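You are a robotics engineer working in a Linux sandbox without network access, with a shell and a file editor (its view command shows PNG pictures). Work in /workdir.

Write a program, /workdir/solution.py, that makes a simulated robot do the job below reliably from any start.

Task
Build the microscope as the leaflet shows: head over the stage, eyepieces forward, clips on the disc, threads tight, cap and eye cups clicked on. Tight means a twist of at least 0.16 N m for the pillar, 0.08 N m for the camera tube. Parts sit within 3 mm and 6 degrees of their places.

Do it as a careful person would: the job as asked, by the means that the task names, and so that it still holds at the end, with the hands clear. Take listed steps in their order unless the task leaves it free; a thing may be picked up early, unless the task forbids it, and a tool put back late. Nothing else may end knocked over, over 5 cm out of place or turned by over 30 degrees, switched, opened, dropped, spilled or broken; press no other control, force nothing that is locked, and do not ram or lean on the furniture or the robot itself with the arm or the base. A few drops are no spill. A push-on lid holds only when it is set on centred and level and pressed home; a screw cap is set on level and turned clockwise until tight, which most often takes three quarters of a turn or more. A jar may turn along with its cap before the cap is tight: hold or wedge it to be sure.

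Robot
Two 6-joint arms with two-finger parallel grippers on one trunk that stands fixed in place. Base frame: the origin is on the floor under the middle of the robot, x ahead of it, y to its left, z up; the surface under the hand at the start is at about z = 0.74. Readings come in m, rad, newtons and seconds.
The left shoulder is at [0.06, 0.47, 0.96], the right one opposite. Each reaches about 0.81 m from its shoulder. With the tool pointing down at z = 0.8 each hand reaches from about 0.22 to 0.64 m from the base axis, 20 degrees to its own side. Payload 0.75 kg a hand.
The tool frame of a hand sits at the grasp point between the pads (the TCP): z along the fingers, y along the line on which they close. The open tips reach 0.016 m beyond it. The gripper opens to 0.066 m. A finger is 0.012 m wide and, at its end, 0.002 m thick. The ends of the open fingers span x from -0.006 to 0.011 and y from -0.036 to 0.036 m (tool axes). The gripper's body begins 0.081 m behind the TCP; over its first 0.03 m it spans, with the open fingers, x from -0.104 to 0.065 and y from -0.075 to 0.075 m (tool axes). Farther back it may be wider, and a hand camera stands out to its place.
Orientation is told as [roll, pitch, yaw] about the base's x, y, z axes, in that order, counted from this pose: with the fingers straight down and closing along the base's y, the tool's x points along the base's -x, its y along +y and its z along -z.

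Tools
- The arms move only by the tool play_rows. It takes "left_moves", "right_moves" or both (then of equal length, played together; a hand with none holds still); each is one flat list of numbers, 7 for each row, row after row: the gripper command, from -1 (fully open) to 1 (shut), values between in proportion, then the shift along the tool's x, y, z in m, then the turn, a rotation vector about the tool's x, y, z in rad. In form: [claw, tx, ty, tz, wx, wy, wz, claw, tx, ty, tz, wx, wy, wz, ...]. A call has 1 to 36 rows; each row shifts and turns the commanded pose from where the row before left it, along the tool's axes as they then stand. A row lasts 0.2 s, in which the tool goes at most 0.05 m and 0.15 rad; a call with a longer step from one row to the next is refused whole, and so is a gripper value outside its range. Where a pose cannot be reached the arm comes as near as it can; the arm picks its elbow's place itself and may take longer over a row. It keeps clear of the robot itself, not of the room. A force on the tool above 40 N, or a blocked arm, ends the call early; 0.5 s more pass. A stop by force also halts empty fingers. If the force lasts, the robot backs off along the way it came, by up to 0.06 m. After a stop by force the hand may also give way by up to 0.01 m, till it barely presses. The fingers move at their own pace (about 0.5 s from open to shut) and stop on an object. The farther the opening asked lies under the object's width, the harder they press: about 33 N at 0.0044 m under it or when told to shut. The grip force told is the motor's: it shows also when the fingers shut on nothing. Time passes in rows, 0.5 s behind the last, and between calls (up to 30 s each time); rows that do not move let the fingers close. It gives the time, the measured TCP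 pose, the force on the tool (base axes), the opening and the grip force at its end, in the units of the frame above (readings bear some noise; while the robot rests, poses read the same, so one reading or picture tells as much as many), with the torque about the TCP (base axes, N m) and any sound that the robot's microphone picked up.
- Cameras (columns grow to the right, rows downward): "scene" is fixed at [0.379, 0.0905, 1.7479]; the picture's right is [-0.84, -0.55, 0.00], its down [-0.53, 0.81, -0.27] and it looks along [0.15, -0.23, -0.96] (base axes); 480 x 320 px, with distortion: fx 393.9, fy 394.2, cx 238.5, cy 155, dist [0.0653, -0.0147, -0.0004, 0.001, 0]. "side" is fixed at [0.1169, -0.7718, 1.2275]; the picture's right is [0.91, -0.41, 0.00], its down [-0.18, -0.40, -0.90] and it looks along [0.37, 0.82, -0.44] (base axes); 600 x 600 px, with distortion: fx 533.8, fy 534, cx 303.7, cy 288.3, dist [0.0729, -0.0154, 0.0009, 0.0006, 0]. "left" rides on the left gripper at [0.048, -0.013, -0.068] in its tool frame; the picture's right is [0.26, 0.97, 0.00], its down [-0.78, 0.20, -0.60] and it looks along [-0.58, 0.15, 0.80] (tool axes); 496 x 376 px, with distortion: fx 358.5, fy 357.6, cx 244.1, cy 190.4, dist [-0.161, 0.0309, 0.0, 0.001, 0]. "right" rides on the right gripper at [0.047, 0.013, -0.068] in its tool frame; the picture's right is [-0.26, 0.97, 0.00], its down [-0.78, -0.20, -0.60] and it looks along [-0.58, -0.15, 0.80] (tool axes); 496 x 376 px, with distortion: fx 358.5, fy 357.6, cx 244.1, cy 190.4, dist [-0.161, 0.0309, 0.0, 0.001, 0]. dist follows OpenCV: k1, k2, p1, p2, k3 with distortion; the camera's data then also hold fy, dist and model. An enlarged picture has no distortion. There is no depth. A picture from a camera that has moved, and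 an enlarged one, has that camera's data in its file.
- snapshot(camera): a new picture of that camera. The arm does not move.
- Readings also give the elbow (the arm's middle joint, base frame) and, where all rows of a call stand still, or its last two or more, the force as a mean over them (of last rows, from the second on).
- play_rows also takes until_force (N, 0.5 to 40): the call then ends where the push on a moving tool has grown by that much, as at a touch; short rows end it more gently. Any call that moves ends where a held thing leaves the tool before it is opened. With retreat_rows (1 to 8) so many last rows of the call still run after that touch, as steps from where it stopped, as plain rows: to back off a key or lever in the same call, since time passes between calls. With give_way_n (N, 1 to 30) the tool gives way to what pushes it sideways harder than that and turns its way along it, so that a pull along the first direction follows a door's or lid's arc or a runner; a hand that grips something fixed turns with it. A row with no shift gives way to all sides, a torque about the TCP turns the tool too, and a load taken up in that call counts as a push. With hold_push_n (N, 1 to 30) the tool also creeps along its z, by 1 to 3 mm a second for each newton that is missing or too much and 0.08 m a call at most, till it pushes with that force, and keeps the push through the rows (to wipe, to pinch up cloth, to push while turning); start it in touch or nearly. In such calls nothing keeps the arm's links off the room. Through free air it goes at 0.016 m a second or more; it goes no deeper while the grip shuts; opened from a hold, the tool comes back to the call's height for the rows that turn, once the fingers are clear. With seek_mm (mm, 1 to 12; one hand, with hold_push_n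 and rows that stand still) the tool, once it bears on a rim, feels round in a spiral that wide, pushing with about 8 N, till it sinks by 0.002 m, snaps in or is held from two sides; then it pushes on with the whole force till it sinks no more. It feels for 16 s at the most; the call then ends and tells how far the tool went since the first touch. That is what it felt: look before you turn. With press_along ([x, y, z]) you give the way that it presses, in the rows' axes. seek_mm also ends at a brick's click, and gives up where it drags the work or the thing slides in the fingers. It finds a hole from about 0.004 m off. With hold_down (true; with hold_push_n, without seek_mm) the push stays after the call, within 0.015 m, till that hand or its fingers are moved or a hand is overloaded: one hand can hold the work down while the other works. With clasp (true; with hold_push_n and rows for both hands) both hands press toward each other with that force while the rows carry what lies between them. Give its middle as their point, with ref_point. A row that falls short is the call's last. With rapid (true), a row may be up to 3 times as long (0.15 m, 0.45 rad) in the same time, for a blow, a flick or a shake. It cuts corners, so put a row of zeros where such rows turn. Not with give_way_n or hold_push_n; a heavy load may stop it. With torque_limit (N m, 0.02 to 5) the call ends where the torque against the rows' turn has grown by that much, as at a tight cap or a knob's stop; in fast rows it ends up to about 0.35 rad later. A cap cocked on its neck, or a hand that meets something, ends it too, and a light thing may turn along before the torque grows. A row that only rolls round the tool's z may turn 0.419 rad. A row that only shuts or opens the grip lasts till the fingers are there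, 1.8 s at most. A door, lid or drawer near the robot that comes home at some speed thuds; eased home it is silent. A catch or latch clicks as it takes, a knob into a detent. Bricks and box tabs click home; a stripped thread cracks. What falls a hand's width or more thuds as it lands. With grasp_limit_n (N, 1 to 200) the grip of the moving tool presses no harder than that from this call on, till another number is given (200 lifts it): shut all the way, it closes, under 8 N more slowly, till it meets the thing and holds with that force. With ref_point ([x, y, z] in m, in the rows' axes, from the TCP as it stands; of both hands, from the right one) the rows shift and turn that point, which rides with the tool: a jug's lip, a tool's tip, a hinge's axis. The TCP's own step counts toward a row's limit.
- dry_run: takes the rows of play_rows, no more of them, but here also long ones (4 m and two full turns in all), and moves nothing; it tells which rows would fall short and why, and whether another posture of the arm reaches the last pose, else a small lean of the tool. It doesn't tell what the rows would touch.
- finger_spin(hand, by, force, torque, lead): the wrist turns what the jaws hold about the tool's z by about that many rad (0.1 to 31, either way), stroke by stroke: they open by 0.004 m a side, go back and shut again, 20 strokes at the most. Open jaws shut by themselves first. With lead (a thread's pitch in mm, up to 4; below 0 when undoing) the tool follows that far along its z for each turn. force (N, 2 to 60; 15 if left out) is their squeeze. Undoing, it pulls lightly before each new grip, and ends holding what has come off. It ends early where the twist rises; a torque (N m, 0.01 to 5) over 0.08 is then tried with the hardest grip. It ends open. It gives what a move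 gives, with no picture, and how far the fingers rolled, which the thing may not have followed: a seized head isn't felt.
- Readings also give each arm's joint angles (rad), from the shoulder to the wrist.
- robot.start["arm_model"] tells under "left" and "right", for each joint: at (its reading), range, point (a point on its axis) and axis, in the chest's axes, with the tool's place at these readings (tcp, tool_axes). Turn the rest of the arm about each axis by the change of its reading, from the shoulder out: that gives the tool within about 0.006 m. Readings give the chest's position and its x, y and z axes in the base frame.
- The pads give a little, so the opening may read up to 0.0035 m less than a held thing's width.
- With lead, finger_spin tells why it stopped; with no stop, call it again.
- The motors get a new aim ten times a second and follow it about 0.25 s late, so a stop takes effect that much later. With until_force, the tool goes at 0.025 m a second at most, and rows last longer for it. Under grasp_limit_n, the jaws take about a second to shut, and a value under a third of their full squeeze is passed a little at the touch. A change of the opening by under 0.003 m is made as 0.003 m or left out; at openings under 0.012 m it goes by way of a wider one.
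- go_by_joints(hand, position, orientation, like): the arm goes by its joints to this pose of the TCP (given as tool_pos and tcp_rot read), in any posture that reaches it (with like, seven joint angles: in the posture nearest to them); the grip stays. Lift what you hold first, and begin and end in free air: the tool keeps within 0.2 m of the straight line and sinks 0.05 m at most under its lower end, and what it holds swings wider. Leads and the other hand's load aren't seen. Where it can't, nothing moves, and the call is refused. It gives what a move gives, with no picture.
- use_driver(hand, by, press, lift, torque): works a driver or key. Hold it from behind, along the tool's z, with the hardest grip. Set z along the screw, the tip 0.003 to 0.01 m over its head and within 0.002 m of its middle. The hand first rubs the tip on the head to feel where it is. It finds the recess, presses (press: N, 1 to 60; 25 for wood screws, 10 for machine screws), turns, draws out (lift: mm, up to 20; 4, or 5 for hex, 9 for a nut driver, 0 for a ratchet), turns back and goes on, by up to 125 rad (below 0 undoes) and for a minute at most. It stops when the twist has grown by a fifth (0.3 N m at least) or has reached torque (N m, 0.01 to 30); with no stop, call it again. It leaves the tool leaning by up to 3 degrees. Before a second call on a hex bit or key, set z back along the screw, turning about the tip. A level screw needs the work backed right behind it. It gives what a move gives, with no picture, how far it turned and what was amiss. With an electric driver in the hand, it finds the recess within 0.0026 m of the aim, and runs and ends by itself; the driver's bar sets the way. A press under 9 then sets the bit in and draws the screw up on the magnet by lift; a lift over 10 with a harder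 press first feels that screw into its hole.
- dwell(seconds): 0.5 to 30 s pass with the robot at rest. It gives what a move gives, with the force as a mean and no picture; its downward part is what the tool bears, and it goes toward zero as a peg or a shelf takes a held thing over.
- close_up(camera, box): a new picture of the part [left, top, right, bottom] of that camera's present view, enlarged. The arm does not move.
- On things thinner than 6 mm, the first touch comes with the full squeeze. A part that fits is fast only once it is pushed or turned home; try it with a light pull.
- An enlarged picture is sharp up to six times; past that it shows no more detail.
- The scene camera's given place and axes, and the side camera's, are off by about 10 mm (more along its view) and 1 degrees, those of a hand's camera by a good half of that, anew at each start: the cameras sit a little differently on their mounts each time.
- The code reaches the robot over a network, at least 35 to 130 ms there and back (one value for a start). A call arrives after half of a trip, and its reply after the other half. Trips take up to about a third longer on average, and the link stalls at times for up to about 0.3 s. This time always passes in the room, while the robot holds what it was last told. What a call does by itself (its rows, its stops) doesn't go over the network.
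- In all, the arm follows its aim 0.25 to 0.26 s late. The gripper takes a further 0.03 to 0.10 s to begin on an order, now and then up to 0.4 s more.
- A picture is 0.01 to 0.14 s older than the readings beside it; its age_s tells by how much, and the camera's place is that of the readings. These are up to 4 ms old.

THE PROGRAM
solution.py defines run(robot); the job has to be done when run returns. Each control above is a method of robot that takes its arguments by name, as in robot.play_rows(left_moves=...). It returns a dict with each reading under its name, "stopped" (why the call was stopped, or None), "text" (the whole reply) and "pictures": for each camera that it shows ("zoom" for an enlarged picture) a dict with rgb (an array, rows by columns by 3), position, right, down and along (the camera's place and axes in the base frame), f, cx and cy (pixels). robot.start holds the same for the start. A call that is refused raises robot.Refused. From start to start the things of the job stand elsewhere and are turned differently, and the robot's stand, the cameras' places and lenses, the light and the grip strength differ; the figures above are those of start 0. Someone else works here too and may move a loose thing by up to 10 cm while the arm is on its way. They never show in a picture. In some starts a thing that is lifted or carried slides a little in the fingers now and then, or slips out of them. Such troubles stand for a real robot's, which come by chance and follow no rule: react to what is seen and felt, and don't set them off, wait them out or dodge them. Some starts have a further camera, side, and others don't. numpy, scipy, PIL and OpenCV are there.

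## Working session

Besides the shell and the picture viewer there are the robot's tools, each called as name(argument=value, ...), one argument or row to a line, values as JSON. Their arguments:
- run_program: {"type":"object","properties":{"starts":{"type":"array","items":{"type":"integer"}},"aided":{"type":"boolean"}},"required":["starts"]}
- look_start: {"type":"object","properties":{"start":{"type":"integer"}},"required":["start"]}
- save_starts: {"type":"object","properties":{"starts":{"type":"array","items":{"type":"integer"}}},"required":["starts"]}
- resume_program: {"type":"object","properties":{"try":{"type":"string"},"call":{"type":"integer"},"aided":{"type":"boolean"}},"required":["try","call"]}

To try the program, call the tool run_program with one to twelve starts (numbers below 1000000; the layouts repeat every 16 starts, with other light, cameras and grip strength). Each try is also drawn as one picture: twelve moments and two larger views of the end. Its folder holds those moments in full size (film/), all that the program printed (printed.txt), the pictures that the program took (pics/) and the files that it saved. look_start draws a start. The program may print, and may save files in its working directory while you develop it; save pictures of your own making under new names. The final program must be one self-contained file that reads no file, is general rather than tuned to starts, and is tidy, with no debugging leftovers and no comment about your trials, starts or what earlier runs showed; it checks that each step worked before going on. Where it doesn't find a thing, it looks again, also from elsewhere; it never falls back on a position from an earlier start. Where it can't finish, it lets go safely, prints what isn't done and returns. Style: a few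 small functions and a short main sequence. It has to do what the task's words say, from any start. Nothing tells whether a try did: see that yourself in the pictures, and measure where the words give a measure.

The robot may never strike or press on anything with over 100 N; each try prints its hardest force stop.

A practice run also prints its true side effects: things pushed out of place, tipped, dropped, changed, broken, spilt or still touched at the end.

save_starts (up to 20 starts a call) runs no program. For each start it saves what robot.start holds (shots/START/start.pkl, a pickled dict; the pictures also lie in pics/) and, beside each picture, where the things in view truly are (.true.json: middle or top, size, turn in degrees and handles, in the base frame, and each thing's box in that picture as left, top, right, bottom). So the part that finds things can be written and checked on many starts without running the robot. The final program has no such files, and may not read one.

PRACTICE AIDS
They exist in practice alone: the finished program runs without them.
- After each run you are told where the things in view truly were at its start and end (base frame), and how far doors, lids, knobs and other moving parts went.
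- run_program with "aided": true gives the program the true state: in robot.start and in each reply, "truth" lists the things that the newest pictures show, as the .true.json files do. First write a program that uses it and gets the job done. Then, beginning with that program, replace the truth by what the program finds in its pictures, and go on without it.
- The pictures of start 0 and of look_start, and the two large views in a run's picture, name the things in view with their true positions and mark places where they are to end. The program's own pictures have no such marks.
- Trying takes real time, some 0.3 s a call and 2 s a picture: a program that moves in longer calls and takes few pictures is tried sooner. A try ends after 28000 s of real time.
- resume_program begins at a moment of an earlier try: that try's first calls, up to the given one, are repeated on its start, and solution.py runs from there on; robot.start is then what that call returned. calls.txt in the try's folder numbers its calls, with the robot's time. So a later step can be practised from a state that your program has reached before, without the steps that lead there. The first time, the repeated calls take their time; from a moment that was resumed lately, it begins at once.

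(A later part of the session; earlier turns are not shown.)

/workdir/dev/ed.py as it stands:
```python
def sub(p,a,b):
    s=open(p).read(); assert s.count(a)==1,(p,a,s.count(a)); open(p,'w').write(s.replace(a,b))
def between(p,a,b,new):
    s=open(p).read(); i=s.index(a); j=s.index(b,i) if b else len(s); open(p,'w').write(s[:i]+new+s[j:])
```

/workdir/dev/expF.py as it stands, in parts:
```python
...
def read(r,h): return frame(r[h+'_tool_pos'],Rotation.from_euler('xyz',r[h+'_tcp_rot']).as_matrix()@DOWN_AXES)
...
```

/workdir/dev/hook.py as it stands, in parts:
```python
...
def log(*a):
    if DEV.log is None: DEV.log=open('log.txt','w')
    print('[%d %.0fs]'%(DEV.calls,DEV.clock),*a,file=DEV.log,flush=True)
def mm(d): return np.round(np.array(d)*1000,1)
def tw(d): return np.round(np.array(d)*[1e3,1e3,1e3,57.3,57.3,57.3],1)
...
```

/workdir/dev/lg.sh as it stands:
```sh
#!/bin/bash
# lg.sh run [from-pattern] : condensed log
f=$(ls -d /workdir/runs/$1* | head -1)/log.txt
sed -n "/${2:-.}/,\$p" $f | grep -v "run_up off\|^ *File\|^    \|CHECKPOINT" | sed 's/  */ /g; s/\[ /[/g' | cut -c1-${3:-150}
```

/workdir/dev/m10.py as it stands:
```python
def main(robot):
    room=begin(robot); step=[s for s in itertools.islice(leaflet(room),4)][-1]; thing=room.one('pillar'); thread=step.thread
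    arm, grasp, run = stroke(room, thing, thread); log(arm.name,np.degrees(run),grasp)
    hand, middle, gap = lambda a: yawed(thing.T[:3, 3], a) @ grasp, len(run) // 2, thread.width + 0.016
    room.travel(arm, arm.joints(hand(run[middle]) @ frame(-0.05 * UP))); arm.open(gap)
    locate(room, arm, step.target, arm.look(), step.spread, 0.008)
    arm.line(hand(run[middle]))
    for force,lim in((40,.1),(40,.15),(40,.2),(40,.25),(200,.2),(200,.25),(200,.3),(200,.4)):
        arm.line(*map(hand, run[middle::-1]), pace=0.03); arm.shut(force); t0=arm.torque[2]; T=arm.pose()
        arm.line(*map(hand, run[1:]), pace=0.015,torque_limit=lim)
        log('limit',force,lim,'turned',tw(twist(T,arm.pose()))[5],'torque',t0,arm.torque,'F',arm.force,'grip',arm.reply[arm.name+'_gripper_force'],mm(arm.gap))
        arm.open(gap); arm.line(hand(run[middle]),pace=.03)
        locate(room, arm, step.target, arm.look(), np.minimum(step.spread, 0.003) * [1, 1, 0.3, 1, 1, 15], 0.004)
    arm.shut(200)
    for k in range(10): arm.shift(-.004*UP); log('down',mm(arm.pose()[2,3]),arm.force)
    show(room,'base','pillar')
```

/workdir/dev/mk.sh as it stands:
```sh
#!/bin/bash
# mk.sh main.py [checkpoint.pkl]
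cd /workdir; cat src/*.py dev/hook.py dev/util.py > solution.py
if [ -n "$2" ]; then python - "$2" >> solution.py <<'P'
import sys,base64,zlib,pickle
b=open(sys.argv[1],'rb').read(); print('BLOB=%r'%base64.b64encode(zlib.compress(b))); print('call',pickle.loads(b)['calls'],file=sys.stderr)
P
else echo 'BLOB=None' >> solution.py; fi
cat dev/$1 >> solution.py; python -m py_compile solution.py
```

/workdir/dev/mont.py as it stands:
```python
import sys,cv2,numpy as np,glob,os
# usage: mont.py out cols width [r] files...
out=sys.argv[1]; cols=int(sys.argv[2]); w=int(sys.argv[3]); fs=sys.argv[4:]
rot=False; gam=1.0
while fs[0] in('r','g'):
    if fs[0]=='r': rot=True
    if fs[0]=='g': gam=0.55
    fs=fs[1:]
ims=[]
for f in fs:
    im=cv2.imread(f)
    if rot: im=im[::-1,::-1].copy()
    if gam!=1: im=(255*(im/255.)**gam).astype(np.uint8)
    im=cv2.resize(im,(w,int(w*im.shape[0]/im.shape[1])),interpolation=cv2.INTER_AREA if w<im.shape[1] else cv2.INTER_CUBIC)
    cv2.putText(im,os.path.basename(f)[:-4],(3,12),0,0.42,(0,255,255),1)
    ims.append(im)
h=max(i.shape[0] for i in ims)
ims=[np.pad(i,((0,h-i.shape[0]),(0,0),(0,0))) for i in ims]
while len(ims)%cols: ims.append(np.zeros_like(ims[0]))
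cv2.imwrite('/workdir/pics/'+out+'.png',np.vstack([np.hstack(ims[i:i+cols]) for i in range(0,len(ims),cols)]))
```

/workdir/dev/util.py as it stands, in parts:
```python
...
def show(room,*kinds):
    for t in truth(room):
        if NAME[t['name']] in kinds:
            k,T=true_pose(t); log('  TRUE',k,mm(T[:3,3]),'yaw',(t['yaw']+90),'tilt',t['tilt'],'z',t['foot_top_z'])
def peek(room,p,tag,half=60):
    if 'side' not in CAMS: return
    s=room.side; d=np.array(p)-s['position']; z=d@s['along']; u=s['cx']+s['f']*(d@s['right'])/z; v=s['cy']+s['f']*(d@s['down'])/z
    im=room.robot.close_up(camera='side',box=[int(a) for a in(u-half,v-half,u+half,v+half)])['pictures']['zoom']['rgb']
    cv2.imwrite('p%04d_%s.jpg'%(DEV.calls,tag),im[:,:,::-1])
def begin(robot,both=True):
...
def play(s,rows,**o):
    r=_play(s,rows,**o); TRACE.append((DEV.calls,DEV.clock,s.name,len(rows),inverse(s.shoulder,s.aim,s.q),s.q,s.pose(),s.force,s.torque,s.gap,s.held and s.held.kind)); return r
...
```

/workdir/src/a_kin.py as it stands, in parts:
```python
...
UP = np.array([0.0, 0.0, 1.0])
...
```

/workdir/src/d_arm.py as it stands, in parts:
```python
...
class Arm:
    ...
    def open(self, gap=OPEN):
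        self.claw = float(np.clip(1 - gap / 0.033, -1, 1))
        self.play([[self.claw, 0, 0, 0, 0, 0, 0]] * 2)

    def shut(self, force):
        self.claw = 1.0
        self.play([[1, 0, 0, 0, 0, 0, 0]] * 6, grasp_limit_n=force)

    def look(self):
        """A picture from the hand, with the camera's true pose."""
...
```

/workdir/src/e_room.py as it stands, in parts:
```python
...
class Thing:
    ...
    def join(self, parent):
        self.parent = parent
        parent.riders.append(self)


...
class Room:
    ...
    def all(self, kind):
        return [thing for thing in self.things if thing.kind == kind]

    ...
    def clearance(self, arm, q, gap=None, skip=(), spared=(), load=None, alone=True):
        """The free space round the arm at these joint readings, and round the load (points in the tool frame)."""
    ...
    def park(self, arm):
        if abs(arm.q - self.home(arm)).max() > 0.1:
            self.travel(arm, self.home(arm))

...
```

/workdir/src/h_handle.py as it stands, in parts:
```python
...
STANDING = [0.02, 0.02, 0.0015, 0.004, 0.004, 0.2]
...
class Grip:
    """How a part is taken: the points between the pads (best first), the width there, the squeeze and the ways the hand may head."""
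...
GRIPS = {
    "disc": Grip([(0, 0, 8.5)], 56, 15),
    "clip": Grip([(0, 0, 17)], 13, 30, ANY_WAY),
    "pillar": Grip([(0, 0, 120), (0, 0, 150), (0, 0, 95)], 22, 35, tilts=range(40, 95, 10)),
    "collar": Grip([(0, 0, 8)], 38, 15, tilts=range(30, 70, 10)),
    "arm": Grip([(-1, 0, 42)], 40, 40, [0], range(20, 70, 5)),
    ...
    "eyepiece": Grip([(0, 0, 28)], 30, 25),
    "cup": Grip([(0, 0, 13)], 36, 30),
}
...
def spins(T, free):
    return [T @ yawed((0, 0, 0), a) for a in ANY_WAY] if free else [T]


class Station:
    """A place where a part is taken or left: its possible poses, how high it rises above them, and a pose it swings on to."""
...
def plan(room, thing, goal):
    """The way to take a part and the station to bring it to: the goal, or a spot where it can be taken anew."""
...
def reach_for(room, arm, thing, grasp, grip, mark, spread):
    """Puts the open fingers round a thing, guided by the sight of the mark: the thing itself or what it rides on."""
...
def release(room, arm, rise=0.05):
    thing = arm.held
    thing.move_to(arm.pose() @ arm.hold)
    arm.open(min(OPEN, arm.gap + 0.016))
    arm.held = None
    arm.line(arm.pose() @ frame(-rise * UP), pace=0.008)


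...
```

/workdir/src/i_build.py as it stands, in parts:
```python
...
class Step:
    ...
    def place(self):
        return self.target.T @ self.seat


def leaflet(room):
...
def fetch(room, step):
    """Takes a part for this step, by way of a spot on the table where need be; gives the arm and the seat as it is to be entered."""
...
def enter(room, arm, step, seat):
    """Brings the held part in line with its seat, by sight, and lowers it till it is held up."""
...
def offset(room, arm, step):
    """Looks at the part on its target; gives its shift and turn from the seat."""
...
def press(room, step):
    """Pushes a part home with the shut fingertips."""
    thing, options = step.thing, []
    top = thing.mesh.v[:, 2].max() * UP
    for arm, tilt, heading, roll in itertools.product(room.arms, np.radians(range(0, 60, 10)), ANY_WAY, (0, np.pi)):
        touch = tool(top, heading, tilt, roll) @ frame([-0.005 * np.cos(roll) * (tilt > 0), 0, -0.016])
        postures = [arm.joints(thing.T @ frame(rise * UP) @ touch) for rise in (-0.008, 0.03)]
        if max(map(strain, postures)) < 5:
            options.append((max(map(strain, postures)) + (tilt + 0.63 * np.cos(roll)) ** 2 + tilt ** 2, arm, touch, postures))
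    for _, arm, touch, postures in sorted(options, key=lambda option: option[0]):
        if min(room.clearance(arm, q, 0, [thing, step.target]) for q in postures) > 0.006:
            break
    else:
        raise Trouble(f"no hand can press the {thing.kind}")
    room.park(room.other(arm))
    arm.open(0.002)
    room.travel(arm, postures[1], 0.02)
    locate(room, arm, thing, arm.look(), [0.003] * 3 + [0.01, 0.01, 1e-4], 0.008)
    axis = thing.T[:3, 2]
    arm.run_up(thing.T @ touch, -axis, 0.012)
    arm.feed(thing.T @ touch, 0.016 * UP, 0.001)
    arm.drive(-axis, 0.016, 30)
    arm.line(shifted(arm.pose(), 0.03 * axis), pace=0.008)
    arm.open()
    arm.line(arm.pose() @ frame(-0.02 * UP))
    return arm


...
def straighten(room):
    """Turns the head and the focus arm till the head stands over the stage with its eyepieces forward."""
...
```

```bash
cd /workdir; bash dev/lg.sh 044 . 130 | head -90
```

```text
[1102 0s] ==== STEP camera
[1102 0s] plan camera direct R50^ h0 [19 69 52 66 30 93] [56 34 73 -51 45 -104] cost 0.8 cpu 1.0
[1107 1530s] locate camera v0 q0.79 [1.6 1. 1.3 0. 0. -0. ] at [665.6 -141. 743.3]
[1109 1532s] locate camera v1 q0.78 [0. -0.1 0.3 0. 0. 0. ] at [665.6 -141.1 743.6]
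[1118 1540s] feed 8 miss [0.2 1. 0.6] [1. -0.4 0.5] F [-5.6 -1.7 2.6]
[1121 1544s] hold camera v2 q0.84 [-0.1 0. -0.4 0.6 -0. -0. ] gap 38.6
[1124 1558s] hold camera v3 q0.88 [0.1 0.1 -0. 0.1 -0.1 0. ] gap 38.6
[1124 1558s] locate tube v3 q0.86 [0.3 0.6 -1.5 -0.1 0.2 0. ] at [488. -64.4 925.1]
[1128 1563s] feed 2 miss [2. -0.6 -8.2] [0.1 -0.5 0.2] F [-0.3 1.5 0.6]
[1129 1563s] hold camera v4 q0.86 [0. 0. -0. 0. -0. 0.] gap 38.6
[1129 1563s] locate tube v4 q0.00 [0. 0. 0. 0. -0. 0.] at [488. -64.4 925.1]
[1135 1568s] feed 6 miss [-0.3 0.5 1.5] [0.3 -0.5 0.1] F [-0.2 -1.1 0.5]
[1151 1581s] drive 16 of 17.6 8 N got 15.6 [0. 0.8 -15. -0.2 -0.8 0.8] F [-0.9 0.3 7. ] 
[1154 1584s] locate tube v5 q0.00 [0. 0. 0. 0. -0. 0.] at [488. -64.4 925.1]
[1154 1584s] locate camera v5 q0.83 [-0.1 1.3 0. -0.2 -0.3 -0. ] at [487.4 -62.8 953.7]
[1154 1584s] OFFSET [-0.3 1.2 1.6 -0.2 -0.3 -0. ]
[1156 1584s] TRUE arm [572.6 -73.8 863. ] yaw -7.0 tilt 1 z [0.863, 0.918]
[1156 1584s] TRUE head [473.3 -60.6 835. ] yaw -8.0 tilt 1 z [0.835, 0.956]
[1156 1584s] TRUE camera [488. -63. 953.] yaw -51.0 tilt 1 z [0.953, 1.004]
[1156 1584s] TRUE tube [488. -63. 927.] yaw 247.0 tilt 1 z [0.927, 0.972]
[1156 1584s] ==== STEP left eyepiece
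[1156 1584s] plan eyepiece direct R10^ h0 [62 59 59 -9 62 -78] [63 43 61 -40 63 -111] cost 0.8 cpu 3.8
[1159 1594s] locate eyepiece v6 q0.74 [1.2 0.1 -1.4 -0. -0. 0. ] at [340.2 -21.9 742.6]
[1161 1596s] locate eyepiece v7 q0.70 [-0.3 -0.1 -0.4 0. 0. -0. ] at [339.9 -22. 742.2]
[1171 1605s] feed 9 miss [0.6 0.5 0.6] [-0.1 0.1 -0.4] F [0.7 1.2 1.4]
[1174 1610s] hold eyepiece v8 q0.60 [-0.7 0.6 1.3 0.2 -0.3 0. ] gap 28.8
[1176 1615s] hold eyepiece v9 q0.68 [-0.1 0.1 0. 0.1 0.1 0. ] gap 28.8
[1176 1615s] locate head v9 q0.77 [0.4 2.1 0.6 -0.1 -0.1 -0.8] at [474.3 -61.4 836.4]
[1181 1621s] feed 3 miss [2.3 -0.3 -5.9] [0.4 -0.4 -0.3] F [0.5 1.6 0.9]
[1182 1621s] hold eyepiece v10 q0.65 [0. 0. 0.1 0. -0. 0. ] gap 28.8
[1182 1621s] locate head v10 q0.78 [0.4 0.1 0.3 0. 0. -0. ] at [474.7 -61.3 836.7]
[1187 1626s] feed 5 miss [-0.7 1. 0. ] [0.4 -0.4 -0.3] F [-0.2 0.4 1.1]
[1197 1634s] drive 10 of 19.5 8 N got 19.6 [9.1 -0.9 -17.5 -0.1 0.1 0.4] F [-3. 0.2 3.8] 
[1200 1638s] locate head v11 q0.79 [0. 1.1 0.2 0. -0.1 -0.4] at [474.7 -60.2 836.8]
[1200 1638s] locate eyepiece v11 q0.66 [-0.1 -0. -1. 0. -0.2 0. ] at [443.4 -24.8 929.9]
[1200 1638s] OFFSET [-0.6 -0. -0.8 0. -0.2 0. ]
[1202 1638s] TRUE arm [572.5 -73.8 863. ] yaw -8.0 tilt 1 z [0.863, 0.918]
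[1202 1638s] TRUE head [474.3 -60.8 835. ] yaw -9.0 tilt 1 z [0.835, 0.956]
[1202 1638s] TRUE eyepiece [433. -24. 919.] yaw 33.0 tilt 31 z [0.919, 0.978]
[1202 1638s] TRUE eyepiece [335. -84. 744.] yaw -5.0 tilt 0 z [0.744, 0.787]
[1202 1638s] ==== STEP right eyepiece
[1202 1638s] plan eyepiece direct R0 h999 [55 48 79 2 51 -120] [58 37 66 -29 65 1] cost 0.6 cpu 2.9
[1205 1647s] locate eyepiece v12 q0.63 [2.4 -2.2 -1. -0. 0. -0. ] at [336.4 -84.2 743. ]
[1207 1649s] locate eyepiece v13 q0.55 [-0. -0.2 -0. 0. 0. -0. ] at [336.4 -84.4 743. ]
[1217 1658s] feed 9 miss [0.4 -0.2 1.1] [-0.1 0. -0.3] F [1.4 0.7 1.1]
[1220 1662s] hold eyepiece v14 q0.59 [0.2 0. 0.4 0.2 0.1 -0. ] gap 28.8
[1222 1670s] hold eyepiece v15 q0.60 [0.1 -0. -0.1 -0.1 -0. -0. ] gap 28.8
[1222 1670s] locate head v15 q0.77 [-0.7 -1. -1.3 -0.1 -0.1 0.1] at [474. -61.2 835.6]
[1226 1676s] feed 2 miss [4.1 -1.2 -6.9] [0.3 -0.6 -0.4] F [0.5 0.7 1.1]
[1227 1676s] hold eyepiece v16 q0.61 [-0.1 -0. 0.1 0. 0. 0. ] gap 28.8
[1227 1676s] locate head v16 q0.73 [0.1 -0. -0.1 0. -0. -0. ] at [474.1 -61.2 835.4]
[1234 1682s] feed 7 miss [-0.5 0.9 1.6] [0.6 -0.7 -0.3] F [-0.4 -1.8 1.1]
[1251 1696s] drive 17 of 18.3 8 N got 18.5 [9.5 2.1 -15.9 1.4 -1. 0.1] F [-3.1 1.9 10.1] 
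[1254 1700s] locate head v17 q0.65 [0.4 2.4 0.7 -0.3 -0. -0.4] at [474.4 -58.8 836.1]
[1254 1700s] locate eyepiece v17 q0.63 [0.3 -0.2 -0.7 -0.6 0.1 -0.4] at [434.3 -82. 929.9]
[1254 1700s] OFFSET [-0.1 -0.2 -0.8 -0.7 0. 0. ]
[1256 1700s] TRUE arm [573.3 -73.8 863. ] yaw -9.0 tilt 1 z [0.863, 0.918]
[1256 1700s] TRUE head [475.3 -57.8 835. ] yaw -9.0 tilt 1 z [0.835, 0.956]
[1256 1700s] TRUE eyepiece [434. -20. 919.] yaw 33.0 tilt 31 z [0.919, 0.978]
[1256 1700s] TRUE eyepiece [425. -80. 921.] yaw 244.0 tilt 31 z [0.921, 0.977]
[1256 1700s] ==== STEP left eye cup
[1256 1700s] plan cup direct R30^ h0 [44 46 95 17 64 18] [51 34 67 2 47 113] cost 0.8 cpu 2.8
[1259 1712s] locate cup v18 q0.78 [0.9 0.4 -0.9 -0. -0. -0. ] at [255.9 -212.6 739.1]
[1261 1714s] locate cup v19 q0.78 [-0.1 -0. 0.2 -0. 0. -0. ] at [255.8 -212.6 739.3]
[1271 1723s] feed 9 miss [0.8 -0.2 0.9] [0.2 0. 0.1] F [0.7 -0.1 1.4]
[1272 1725s] TROUBLE the fingers did not get hold of the cup
[1277 1732s] plan cup direct R30^ h0 [44 46 95 17 64 18] [51 34 67 2 47 113] cost 0.8 cpu 2.8
[1280 1741s] locate cup v20 q0.78 [1.2 0.3 -0.8 -0. 0. -0. ] at [255.2 -212.7 739.2]
[1282 1744s] locate cup v21 q0.77 [0.3 0.1 -0.2 -0. 0. 0. ] at [255.5 -212.7 739. ]
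[1291 1751s] feed 8 miss [-0.2 -0.2 -0.8] [0.4 0.3 0.2] F [1.2 0.5 0.6]
[1292 1753s] TROUBLE the fingers did not get hold of the cup
[1297 1761s] plan cup direct R30^ h0 [44 46 95 17 64 18] [51 34 67 2 47 113] cost 0.8 cpu 2.8
[1300 1769s] locate cup v22 q0.77 [1.3 -0.2 -1. -0. 0. -0. ] at [255.3 -213.2 739. ]
[1302 1771s] locate cup v23 q0.78 [-0.2 0. 0.1 -0. 0. -0. ] at [255. -213.2 739.2]
[1311 1779s] feed 8 miss [-0.6 -0.1 0.1] [0.5 0.1 -0.1] F [1. 1.3 1.1]
[1312 1781s] TROUBLE the fingers did not get hold of the cup
[1317 1789s] CRASH Traceback (most recent call last):
<run_path>.Trouble: gave up
```

```bash
cd /workdir; python - <<'E'
import pickle,numpy as np
for t in pickle.load(open('runs/044_start13/trace.pkl','rb')):
    if t[0] in (1271,1272,1273,1292,1312): print(t[0],t[9],t[7],t[6][:3,3])
E
python dev/mont.py a 3 496 runs/044_start13/v019.jpg runs/044_start13/v010.jpg runs/044_start13/v017.jpg; ls runs/044_start13/pics | tail -5
```

```text
1271 0.0536 [ 0.7 -0.1  1.4] [ 0.26078971 -0.21070414  0.76181138]
1272 0.0235 [4.  1.6 9.9] [ 0.26031849 -0.21112845  0.7615196 ]
1273 0.066 [ 0.7 -0.9  1.3] [ 0.25969093 -0.21108188  0.76091416]
1292 0.0235 [4.1 0.7 8.9] [ 0.26078424 -0.21107752  0.76279107]
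1312 0.0237 [3.2 1.9 6.3] [ 0.2604444  -0.21135456  0.76230591]
1368_zoom.png
1382_scene.json
1382_scene.png
1383_side.json
1383_side.png
```

View /workdir/pics/a.png

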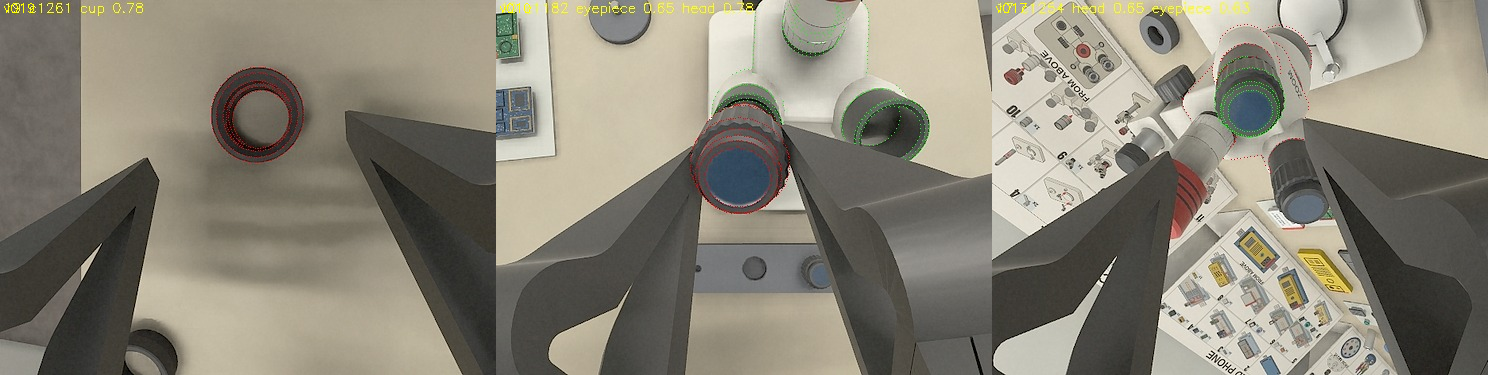

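```bash
cd /workdir; cat > dev/m11.py <<'E'
def main(robot):
    room=begin(robot); arm=room.arms[0]; cup=room.all('cup')[0]
    step=[s for s in leaflet(room) if s.kind=='cup'][0]; step.thing=cup
    goal=Station(room,cup,spins(step.place(),True),step.depth+.028,[step.target])
    way,st=plan(room,cup,goal)
    reach_for(room,arm,cup,way.grasp,GRIPS['cup'],cup,STANDING[:5]+[1e-4])
    for f in (1.5,3,5,8,12,20):
        arm.shut(f); arm.play([[1,0,0,0,0,0,0]]*8); log(f,'gap',mm(arm.gap),arm.reply['right_gripper_force'],arm.force)
        v=arm.look(); cv2.imwrite('g%02d.jpg'%f,v.rgb[:,:,::-1]); peek(room,cup.T[:3,3],'g%02d'%f,45)
        arm.open(.05); log('open',arm.force)
E
bash dev/mk.sh m11.py runs/044_start13/cp_right_eyepiece.pkl
```

```text
call 1256
```

resume_program(
  try="044_start13",
  call=1256,
  aided=true,
)

```text
start 13: the program ran to its end; ended at 1762 s after 46 calls; force stops 0; side effects: none; picture: runs/045_start13/film.png
truly, at the start (base frame, m): microscope base middle [0.514, -0.059, 0.759], turned -91.0 degrees; stage disc middle [0.239, 0.054, 0.744], turned -94.0 degrees; stage clip middle [0.333, 0.083, 0.759], turned 175.0 degrees; stage clip middle [0.329, 0.037, 0.759], turned 175.0 degrees; stop collar middle [0.261, -0.069, 0.747], turned -98.0 degrees; focus arm middle [0.522, -0.216, 0.766], turned -75.0 degrees; microscope head middle [0.501, 0.11, 0.8], turned -92.0 degrees; eyepiece middle [0.339, -0.022, 0.765], turned -95.0 degrees; eyepiece middle [0.334, -0.082, 0.765], turned -95.0 degrees; microscope camera middle [0.664, -0.142, 0.767], turned -91.0 degrees; pillar middle [0.631, 0.097, 0.837], turned -104.0 degrees; pillar cap middle [0.248, -0.126, 0.748], turned -68.0 degrees; eye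 cup middle [0.255, -0.213, 0.748], turned -103.0 degrees; eye cup middle [0.378, -0.261, 0.748], turned -85.0 degrees; camera tube middle [0.351, -0.167, 0.762], turned -75.0 degrees; eyepiece rest middle [0.341, -0.002, 0.748], turned -95.0 degrees
truly, at the end (base frame, m): microscope base middle [0.501, -0.067, 0.759], turned -96.0 degrees; stage disc middle [0.473, -0.064, 0.766], turned -172.0 degrees; stage clip middle [0.477, -0.024, 0.774], turned -96.0 degrees; stage clip middle [0.469, -0.104, 0.774], turned 86.0 degrees; stop collar middle [0.573, -0.074, 0.859], turned 128.0 degrees; focus arm middle [0.518, -0.065, 0.891], turned -99.0 degrees; microscope head middle [0.464, -0.056, 0.895], turned -99.0 degrees; eyepiece middle [0.434, -0.02, 0.949], turned -57.0 degrees; eyepiece middle [0.425, -0.08, 0.949], turned 154.0 degrees; microscope camera middle [0.489, -0.06, 0.978], turned -142.0 degrees; pillar middle [0.573, -0.074, 0.856], turned -110.0 degrees; pillar cap middle [0.573, -0.074, 0.946], turned 143.0 degrees; eye cup middle [0.254, -0.214, 0.748], turned -103.0 degrees; eye cup middle [0.378, -0.261, 0.748], turned -85.0 degrees; camera tube middle [0.489, -0.06, 0.949], turned 156.0 degrees; eyepiece rest middle [0.343, -0.004, 0.748], turned -95.0 degrees
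```

```bash
cd /workdir; bash dev/lg.sh 045 . 130; python dev/mont.py a 4 380 g runs/045_start13/g{01,05,12,20}.jpg runs/045_start13/p*_g{01,05,12,20}.jpg
```

```text
[1257 0s] plan cup direct R30^ h0 [44 46 95 17 64 18] [51 34 67 2 47 113] cost 0.8 cpu 3.1
[1260 1712s] locate cup v0 q0.80 [0.9 0.4 -0.7 -0. 0. -0. ] at [255.9 -212.6 739.3]
[1262 1715s] locate cup v1 q0.80 [-0.3 0.2 -0.1 -0. 0. 0. ] at [255.5 -212.4 739.2]
[1272 1723s] feed 9 miss [0.9 0.1 1. ] [0.4 0.1 -0.2] F [1.4 0.8 1.4]
[1274 1729s] 1.5 gap 30.8 3.5 [-0.3 0.9 3.5]
[1277 1730s] open [-1.6 -0.3 0.8]
[1279 1736s] 3 gap 32.2 2.6 [1.4 2.2 3.3]
[1282 1737s] open [-1.9 -1.9 0.8]
[1284 1742s] 5 gap 30.8 3.3 [-0.3 -0.5 1.9]
[1287 1744s] open [-1.5 -1.3 1. ]
[1289 1749s] 8 gap 28.5 6.5 [-0.5 -0.5 2.9]
[1292 1750s] open [1. 0.8 0. ]
[1294 1755s] 12 gap 26.7 10.3 [-0.2 0.5 3.9]
[1297 1757s] open [1. -0.5 1.4]
[1299 1761s] 20 gap 24.6 17.9 [0.3 1. 4.8]
[1302 1762s] open [-0.6 0.4 1. ]
```

View /workdir/pics/a.png

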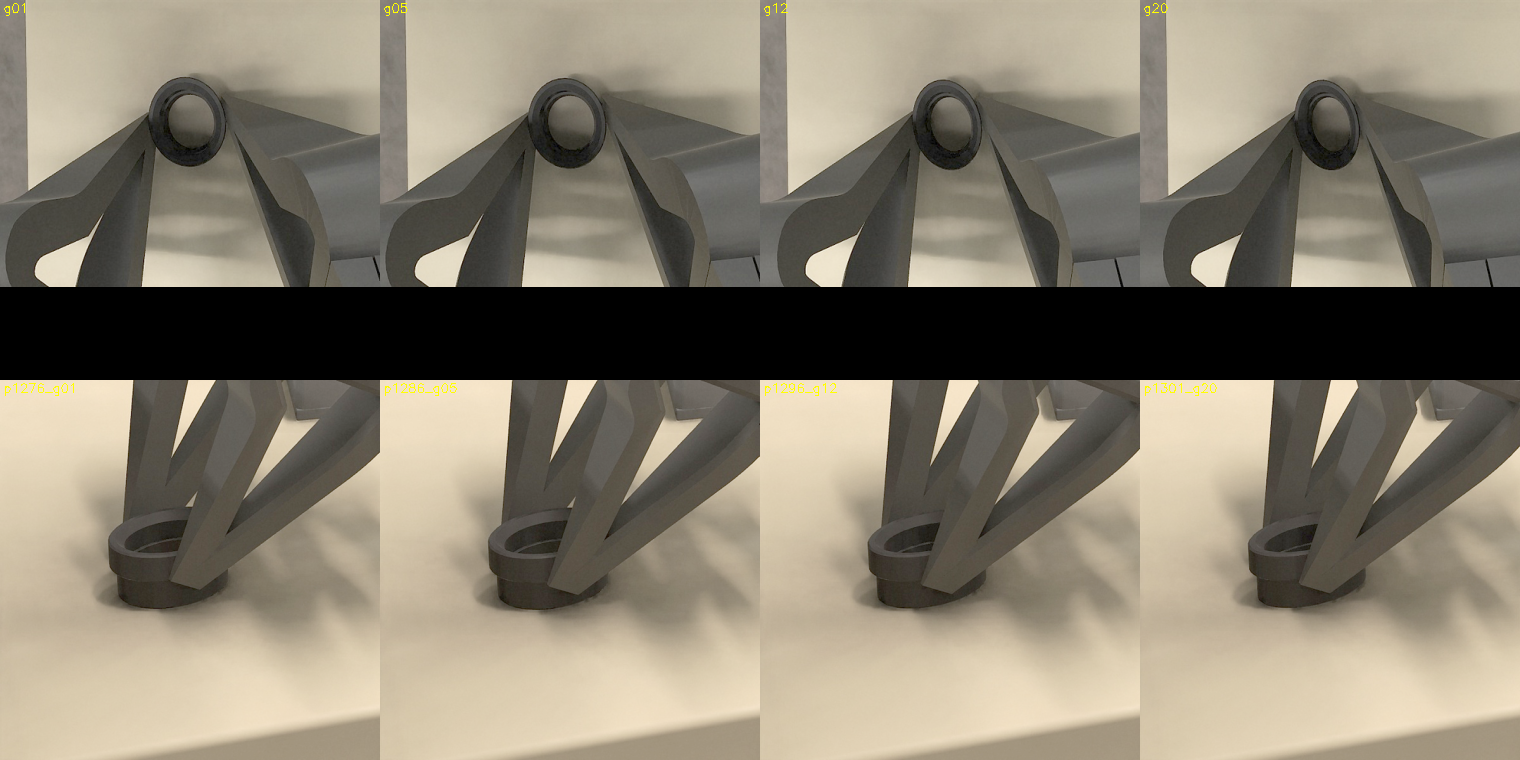

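```bash
cd /workdir
cat > /tmp/e.py <<'E'
exec(open('dev/ed.py').read())
sub('src/h_handle.py','"cup": Grip([(0, 0, 13)], 36, 30),','"cup": Grip([(0, 15, 14.5), (0, -15, 14.5)], 6, 30, tilts=(0, 10, 20)),')
sub('src/i_build.py','''    top = thing.mesh.v[:, 2].max() * UP
''','''    top, gap = thing.mesh.v[:, 2].max() * UP, 0.028 if thing.kind == "cup" else 0.002
''')
sub('src/i_build.py','room.clearance(arm, q, 0, [thing, step.target])','room.clearance(arm, q, gap, [thing, step.target])')
sub('src/i_build.py','arm.open(0.002)','arm.open(gap)')
E
python /tmp/e.py
cat > dev/m11.py <<'E'
def check(room,arm,step):
    try: log('OFFSET',tw(offset(room,arm,step)))
    except Trouble as e: log('TROUBLE',e); step.thing.T=step.place()
    show(room,'cup','head','arm')
def main(robot):
    room=begin(robot)
    for step in [s for s in leaflet(room) if s.kind=='cup']:
        step.thing=next(t for t in room.all('cup') if t.parent is None)
        heard=sum(a.sounds for a in room.arms)
        arm,seat=fetch(room,step); show(room,'cup')
        try: enter(room,arm,step,seat)
        except Trouble as e: log('TROUBLE',e); return
        peek(room,step.place()[:3,3],'in',40)
        release(room,arm); step.thing.join(step.target); check(room,arm,step);  peek(room,step.place()[:3,3],'rel',40)
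        if heard==sum(a.sounds for a in room.arms): check(room,press(room,step),step);  peek(room,step.place()[:3,3],'pr',40)
    straighten(room)
    for a in room.arms: room.park(a)
E
bash dev/mk.sh m11.py runs/044_start13/cp_right_eyepiece.pkl
```

```text
call 1256
```

resume_program(
  try="044_start13",
  call=1256,
  aided=true,
)

```text
start 13: the program ran to its end; ended at 1936 s after 194 calls; force stops 0; side effects: none; picture: runs/046_start13/film.png
truly, at the start (base frame, m): microscope base middle [0.514, -0.059, 0.759], turned -91.0 degrees; stage disc middle [0.239, 0.054, 0.744], turned -94.0 degrees; stage clip middle [0.333, 0.083, 0.759], turned 175.0 degrees; stage clip middle [0.329, 0.037, 0.759], turned 175.0 degrees; stop collar middle [0.261, -0.069, 0.747], turned -98.0 degrees; focus arm middle [0.522, -0.216, 0.766], turned -75.0 degrees; microscope head middle [0.501, 0.11, 0.8], turned -92.0 degrees; eyepiece middle [0.339, -0.022, 0.765], turned -95.0 degrees; eyepiece middle [0.334, -0.082, 0.765], turned -95.0 degrees; microscope camera middle [0.664, -0.142, 0.767], turned -91.0 degrees; pillar middle [0.631, 0.097, 0.837], turned -104.0 degrees; pillar cap middle [0.248, -0.126, 0.748], turned -68.0 degrees; eye cup middle [0.255, -0.213, 0.748], turned -103.0 degrees; eye cup middle [0.378, -0.261, 0.748], turned -85.0 degrees; camera tube middle [0.351, -0.167, 0.762], turned -75.0 degrees; eyepiece rest middle [0.341, -0.002, 0.748], turned -95.0 degrees
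truly, at the end (base frame, m): microscope base middle [0.501, -0.067, 0.759], turned -96.0 degrees; stage disc middle [0.473, -0.064, 0.766], turned -172.0 degrees; stage clip middle [0.477, -0.024, 0.774], turned -96.0 degrees; stage clip middle [0.469, -0.104, 0.774], turned 86.0 degrees; stop collar middle [0.573, -0.074, 0.859], turned 130.0 degrees; focus arm middle [0.517, -0.068, 0.891], turned -96.0 degrees; microscope head middle [0.462, -0.062, 0.895], turned -96.0 degrees; eyepiece middle [0.431, -0.028, 0.949], turned -54.0 degrees; eyepiece middle [0.425, -0.088, 0.949], turned 157.0 degrees; microscope camera middle [0.488, -0.064, 0.978], turned -139.0 degrees; pillar middle [0.573, -0.074, 0.856], turned -110.0 degrees; pillar cap middle [0.573, -0.074, 0.946], turned 144.0 degrees; eye cup middle [0.372, -0.064, 0.757], turned -103.0 degrees; eye cup middle [0.397, -0.091, 0.77], turned 161.0 degrees; camera tube middle [0.488, -0.064, 0.949], turned 159.0 degrees; cleaner bottle middle [0.03, 0.845, 0.788], turned 0.0 degrees
```

```bash
cd /workdir; bash dev/lg.sh 046 . 130 | head -64; ls runs/046_start13/*.jpg | tr '\n' ' ' | sed 's/runs.046_start13.//g'
```

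```text
[1257 0s] plan cup direct R20^ h0 [50 42 100 4 56 2] [55 37 60 -8 61 108] cost 0.9 cpu 3.2
[1260 1712s] locate cup v0 q0.74 [1. 0.2 -0.4 -0. -0. -0. ] at [256. -212.8 739.6]
[1262 1714s] locate cup v1 q0.75 [-0.5 -0.1 -0.5 0. 0. 0. ] at [255.5 -213. 739.1]
[1272 1722s] feed 9 miss [0.8 -0. 1.2] [0.3 -0.2 -0.1] F [1. 1.3 0.7]
[1275 1727s] hold cup v2 q0.36 [2.4 -1. -20.8 2.8 -4. -0. ] gap 3.0
[1277 1727s] TRUE cup [252. -217. 770.] yaw -16.0 tilt 1 z [0.77, 0.788]
[1277 1727s] TRUE cup [378. -261. 740.] yaw 5.0 tilt 0 z [0.74, 0.757]
[1279 1735s] hold cup v3 q0.43 [-0. -0.3 -0.1 0. 0. 0. ] gap 3.2
[1279 1735s] locate eyepiece v3 q0.61 [1.5 1.2 0.3 -0.1 0.2 -0. ] at [444.7 -21.4 929.2]
[1282 1739s] feed 1 miss [6.1 -0.1 -5.5] [0.7 -0.5 0.2] F [-0.1 -1.2 0.2]
[1283 1739s] hold cup v4 q0.40 [0.1 0.2 -0. -0. 0. -0. ] gap 3.0
[1283 1739s] locate eyepiece v4 q0.53 [0.1 -0.1 0.1 0. 0. 0. ] at [444.8 -21.5 929.3]
[1289 1744s] feed 6 miss [0.4 0.2 0.1] [0.6 -0.4 0.2] F [-0.7 -0.5 0.5]
[1301 1754s] drive 12 of 12.3 25 N got 12.9 [7.5 -1.9 -11.2 0.3 -0.2 -0. ] F [-0.5 -1. 1. ] 
[1304 1758s] TEXT heard: thud
[1305 1758s] locate eyepiece v5 q0.39 [-1.2 0. -0.5 -0. -0.1 0. ] at [443.6 -21.4 928.8]
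[1305 1758s] locate cup v5 q0.40 [2.6 -0.6 1.2 -0. 0.7 -0.1] at [428.1 -18.8 959.8]
[1305 1758s] OFFSET [2.9 -0.2 -0.3 -0.2 0.7 0. ]
[1307 1758s] TRUE arm [573.3 -73.8 863. ] yaw -9.0 tilt 1 z [0.863, 0.918]
[1307 1758s] TRUE head [475.2 -57. 835. ] yaw -10.0 tilt 1 z [0.835, 0.956]
[1307 1758s] TRUE cup [372. -64. 735.] yaw -13.0 tilt 87 z [0.735, 0.78]
[1307 1758s] TRUE cup [378. -261. 740.] yaw 5.0 tilt 0 z [0.74, 0.757]
[1312 1771s] locate cup v6 q0.40 [-0.1 0.4 0.2 0. -0. 0. ] at [428. -18.4 960. ]
[1318 1776s] feed 5 miss [0.6 -0.3 -1.2] [0.3 -0.6 -0.4] F [-0.7 -1.1 1.5]
[1331 1787s] drive 13 of 16.0 30 N got 17.0 [8.1 0.6 -15.7 -0.2 0.4 0.9] F [-0.7 0.4 3.7] 
[1335 1791s] locate eyepiece v7 q0.59 [1.8 1.5 1.3 -0.1 0.2 -0.1] at [445.3 -20. 930.1]
[1335 1791s] locate cup v7 q0.40 [0.8 -0.5 1.3 0.3 0.5 0.1] at [428.1 -17.2 961.2]
[1335 1791s] OFFSET [1.4 -0.4 0.6 0.2 0.6 -0. ]
[1337 1791s] TRUE arm [573.1 -73.7 863. ] yaw -10.0 tilt 1 z [0.863, 0.918]
[1337 1791s] TRUE head [475.2 -56. 834. ] yaw -10.0 tilt 1 z [0.834, 0.956]
[1337 1791s] TRUE cup [372. -64. 735.] yaw -13.0 tilt 87 z [0.735, 0.78]
[1337 1791s] TRUE cup [378. -261. 740.] yaw 5.0 tilt 0 z [0.74, 0.757]
[1338 1791s] plan cup direct R0 h999 [35 38 103 2 37 15] [61 35 67 -30 69 -26] cost 0.6 cpu 2.5
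[1342 1805s] locate cup v8 q0.79 [0.5 0.3 -0.7 -0. -0. 0. ] at [378.5 -260.7 739.3]
[1344 1807s] locate cup v9 q0.71 [0.3 -0.1 -0. -0. -0. -0. ] at [378.8 -260.8 739.3]
[1353 1815s] feed 8 miss [1.9 0.8 -0.4] [-0.5 0.3 -0.3] F [-2.5 -1.8 1.1]
[1356 1819s] hold cup v10 q0.35 [4.8 4.1 -19. 0.6 -3.9 -0.1] gap 2.8
[1358 1819s] TRUE cup [372. -64. 735.] yaw -13.0 tilt 87 z [0.735, 0.78]
[1358 1819s] TRUE cup [378. -261. 772.] yaw -1.0 tilt 1 z [0.772, 0.789]
[1360 1825s] hold cup v11 q0.38 [0. 0.4 0.1 -0. 0. -0. ] gap 2.8
[1360 1825s] locate eyepiece v11 q0.65 [0.5 1.6 0.2 -0.3 -0.2 -0.2] at [434.8 -80.4 930.1]
[1364 1831s] feed 2 miss [4.4 -0.4 -5.7] [0.3 -0.3 -0.4] F [-0.3 0.1 0.3]
[1365 1831s] hold cup v12 q0.41 [-0.1 -0. -0. 0. 0. 0. ] gap 2.8
[1365 1831s] locate eyepiece v12 q0.58 [-0.5 0.3 -0.4 -0. -0. -0. ] at [434.4 -80.1 929.7]
[1371 1836s] feed 6 miss [-0.4 -0.2 -0.7] [0.2 -0.3 -0.5] F [-0.1 1.7 1.8]
[1382 1845s] drive 11 of 12.4 25 N got 14.0 [5.7 -1.1 -13.8 0.1 -0.1 -0.6] F [0.5 0.8 1.7] 
[1385 1849s] TEXT heard: thud
[1386 1849s] locate eyepiece v13 q0.63 [0.2 -0.6 0.5 0. -0. 0. ] at [434.6 -80.6 930.2]
[1386 1849s] locate cup v13 q0.39 [0.3 -0.3 -0.9 -0.2 0.1 -0.2] at [416.8 -77.1 959. ]
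[1386 1849s] OFFSET [-0.1 -0.2 -0.9 -0.3 0.1 -0. ]
[1388 1849s] TRUE arm [573.1 -73.7 863. ] yaw -10.0 tilt 1 z [0.863, 0.918]
[1388 1849s] TRUE head [475.3 -55.8 834. ] yaw -9.0 tilt 1 z [0.834, 0.956]
[1388 1849s] TRUE cup [372. -64. 735.] yaw -13.0 tilt 86 z [0.735, 0.78]
[1388 1849s] TRUE cup [397. -91. 762.] yaw 251.0 tilt 180 z [0.762, 0.779]
[1392 1854s] locate cup v14 q0.37 [0.6 1. -0.3 -0. -0. -0. ] at [417.5 -76.1 958.7]
[1399 1861s] feed 6 miss [0.9 0.1 -0.6] [0.3 -0.5 -0.7] F [0.8 1.4 1.8]
[1409 1869s] drive 10 of 16.0 30 N got 16.7 [6.5 -0.6 -15.7 -0.6 0.5 0.9] F [-2.9 -2.3 3.7] 
[1413 1873s] locate eyepiece v15 q0.41 [-0.3 -0.2 -0. 0. -0. 0. ] at [434.3 -80.8 930.2]
[1413 1873s] locate cup v15 q0.39 [2.5 0.5 -0.3 -0.3 0.6 -0.2] at [418.7 -76.6 959.6]
[1413 1873s] OFFSET [1.9 0.9 -1.5 -0.4 0.6 -0. ]
[1415 1873s] TRUE arm [573. -74.7 863. ] yaw -11.0 tilt 1 z [0.863, 0.918]
[1415 1873s] TRUE head [475.2 -55. 834. ] yaw -10.0 tilt 1 z [0.834, 0.956]
[1415 1873s] TRUE cup [372. -64. 735.] yaw -13.0 tilt 86 z [0.735, 0.78]
[1415 1873s] TRUE cup [397. -91. 762.] yaw 251.0 tilt 180 z [0.762, 0.779]
p1302_in.jpg p1308_rel.jpg p1338_pr.jpg p1383_in.jpg p1389_rel.jpg p1416_pr.jpg v000.jpg v001.jpg v002.jpg v003.jpg v004.jpg v005.jpg v006.jpg v007.jpg v008.jpg v009.jpg v010.jpg v011.jpg v012.jpg v013.jpg v014.jpg v015.jpg v016.jpg v017.jpg v018.jpg v019.jpg 
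```

```bash
cd /workdir; python dev/mont.py a 3 496 runs/046_start13/v00{2,3,5}.jpg runs/046_start13/v01{0,2}.jpg runs/046_start13/p1302_in.jpg
```

```text
(no output)
```

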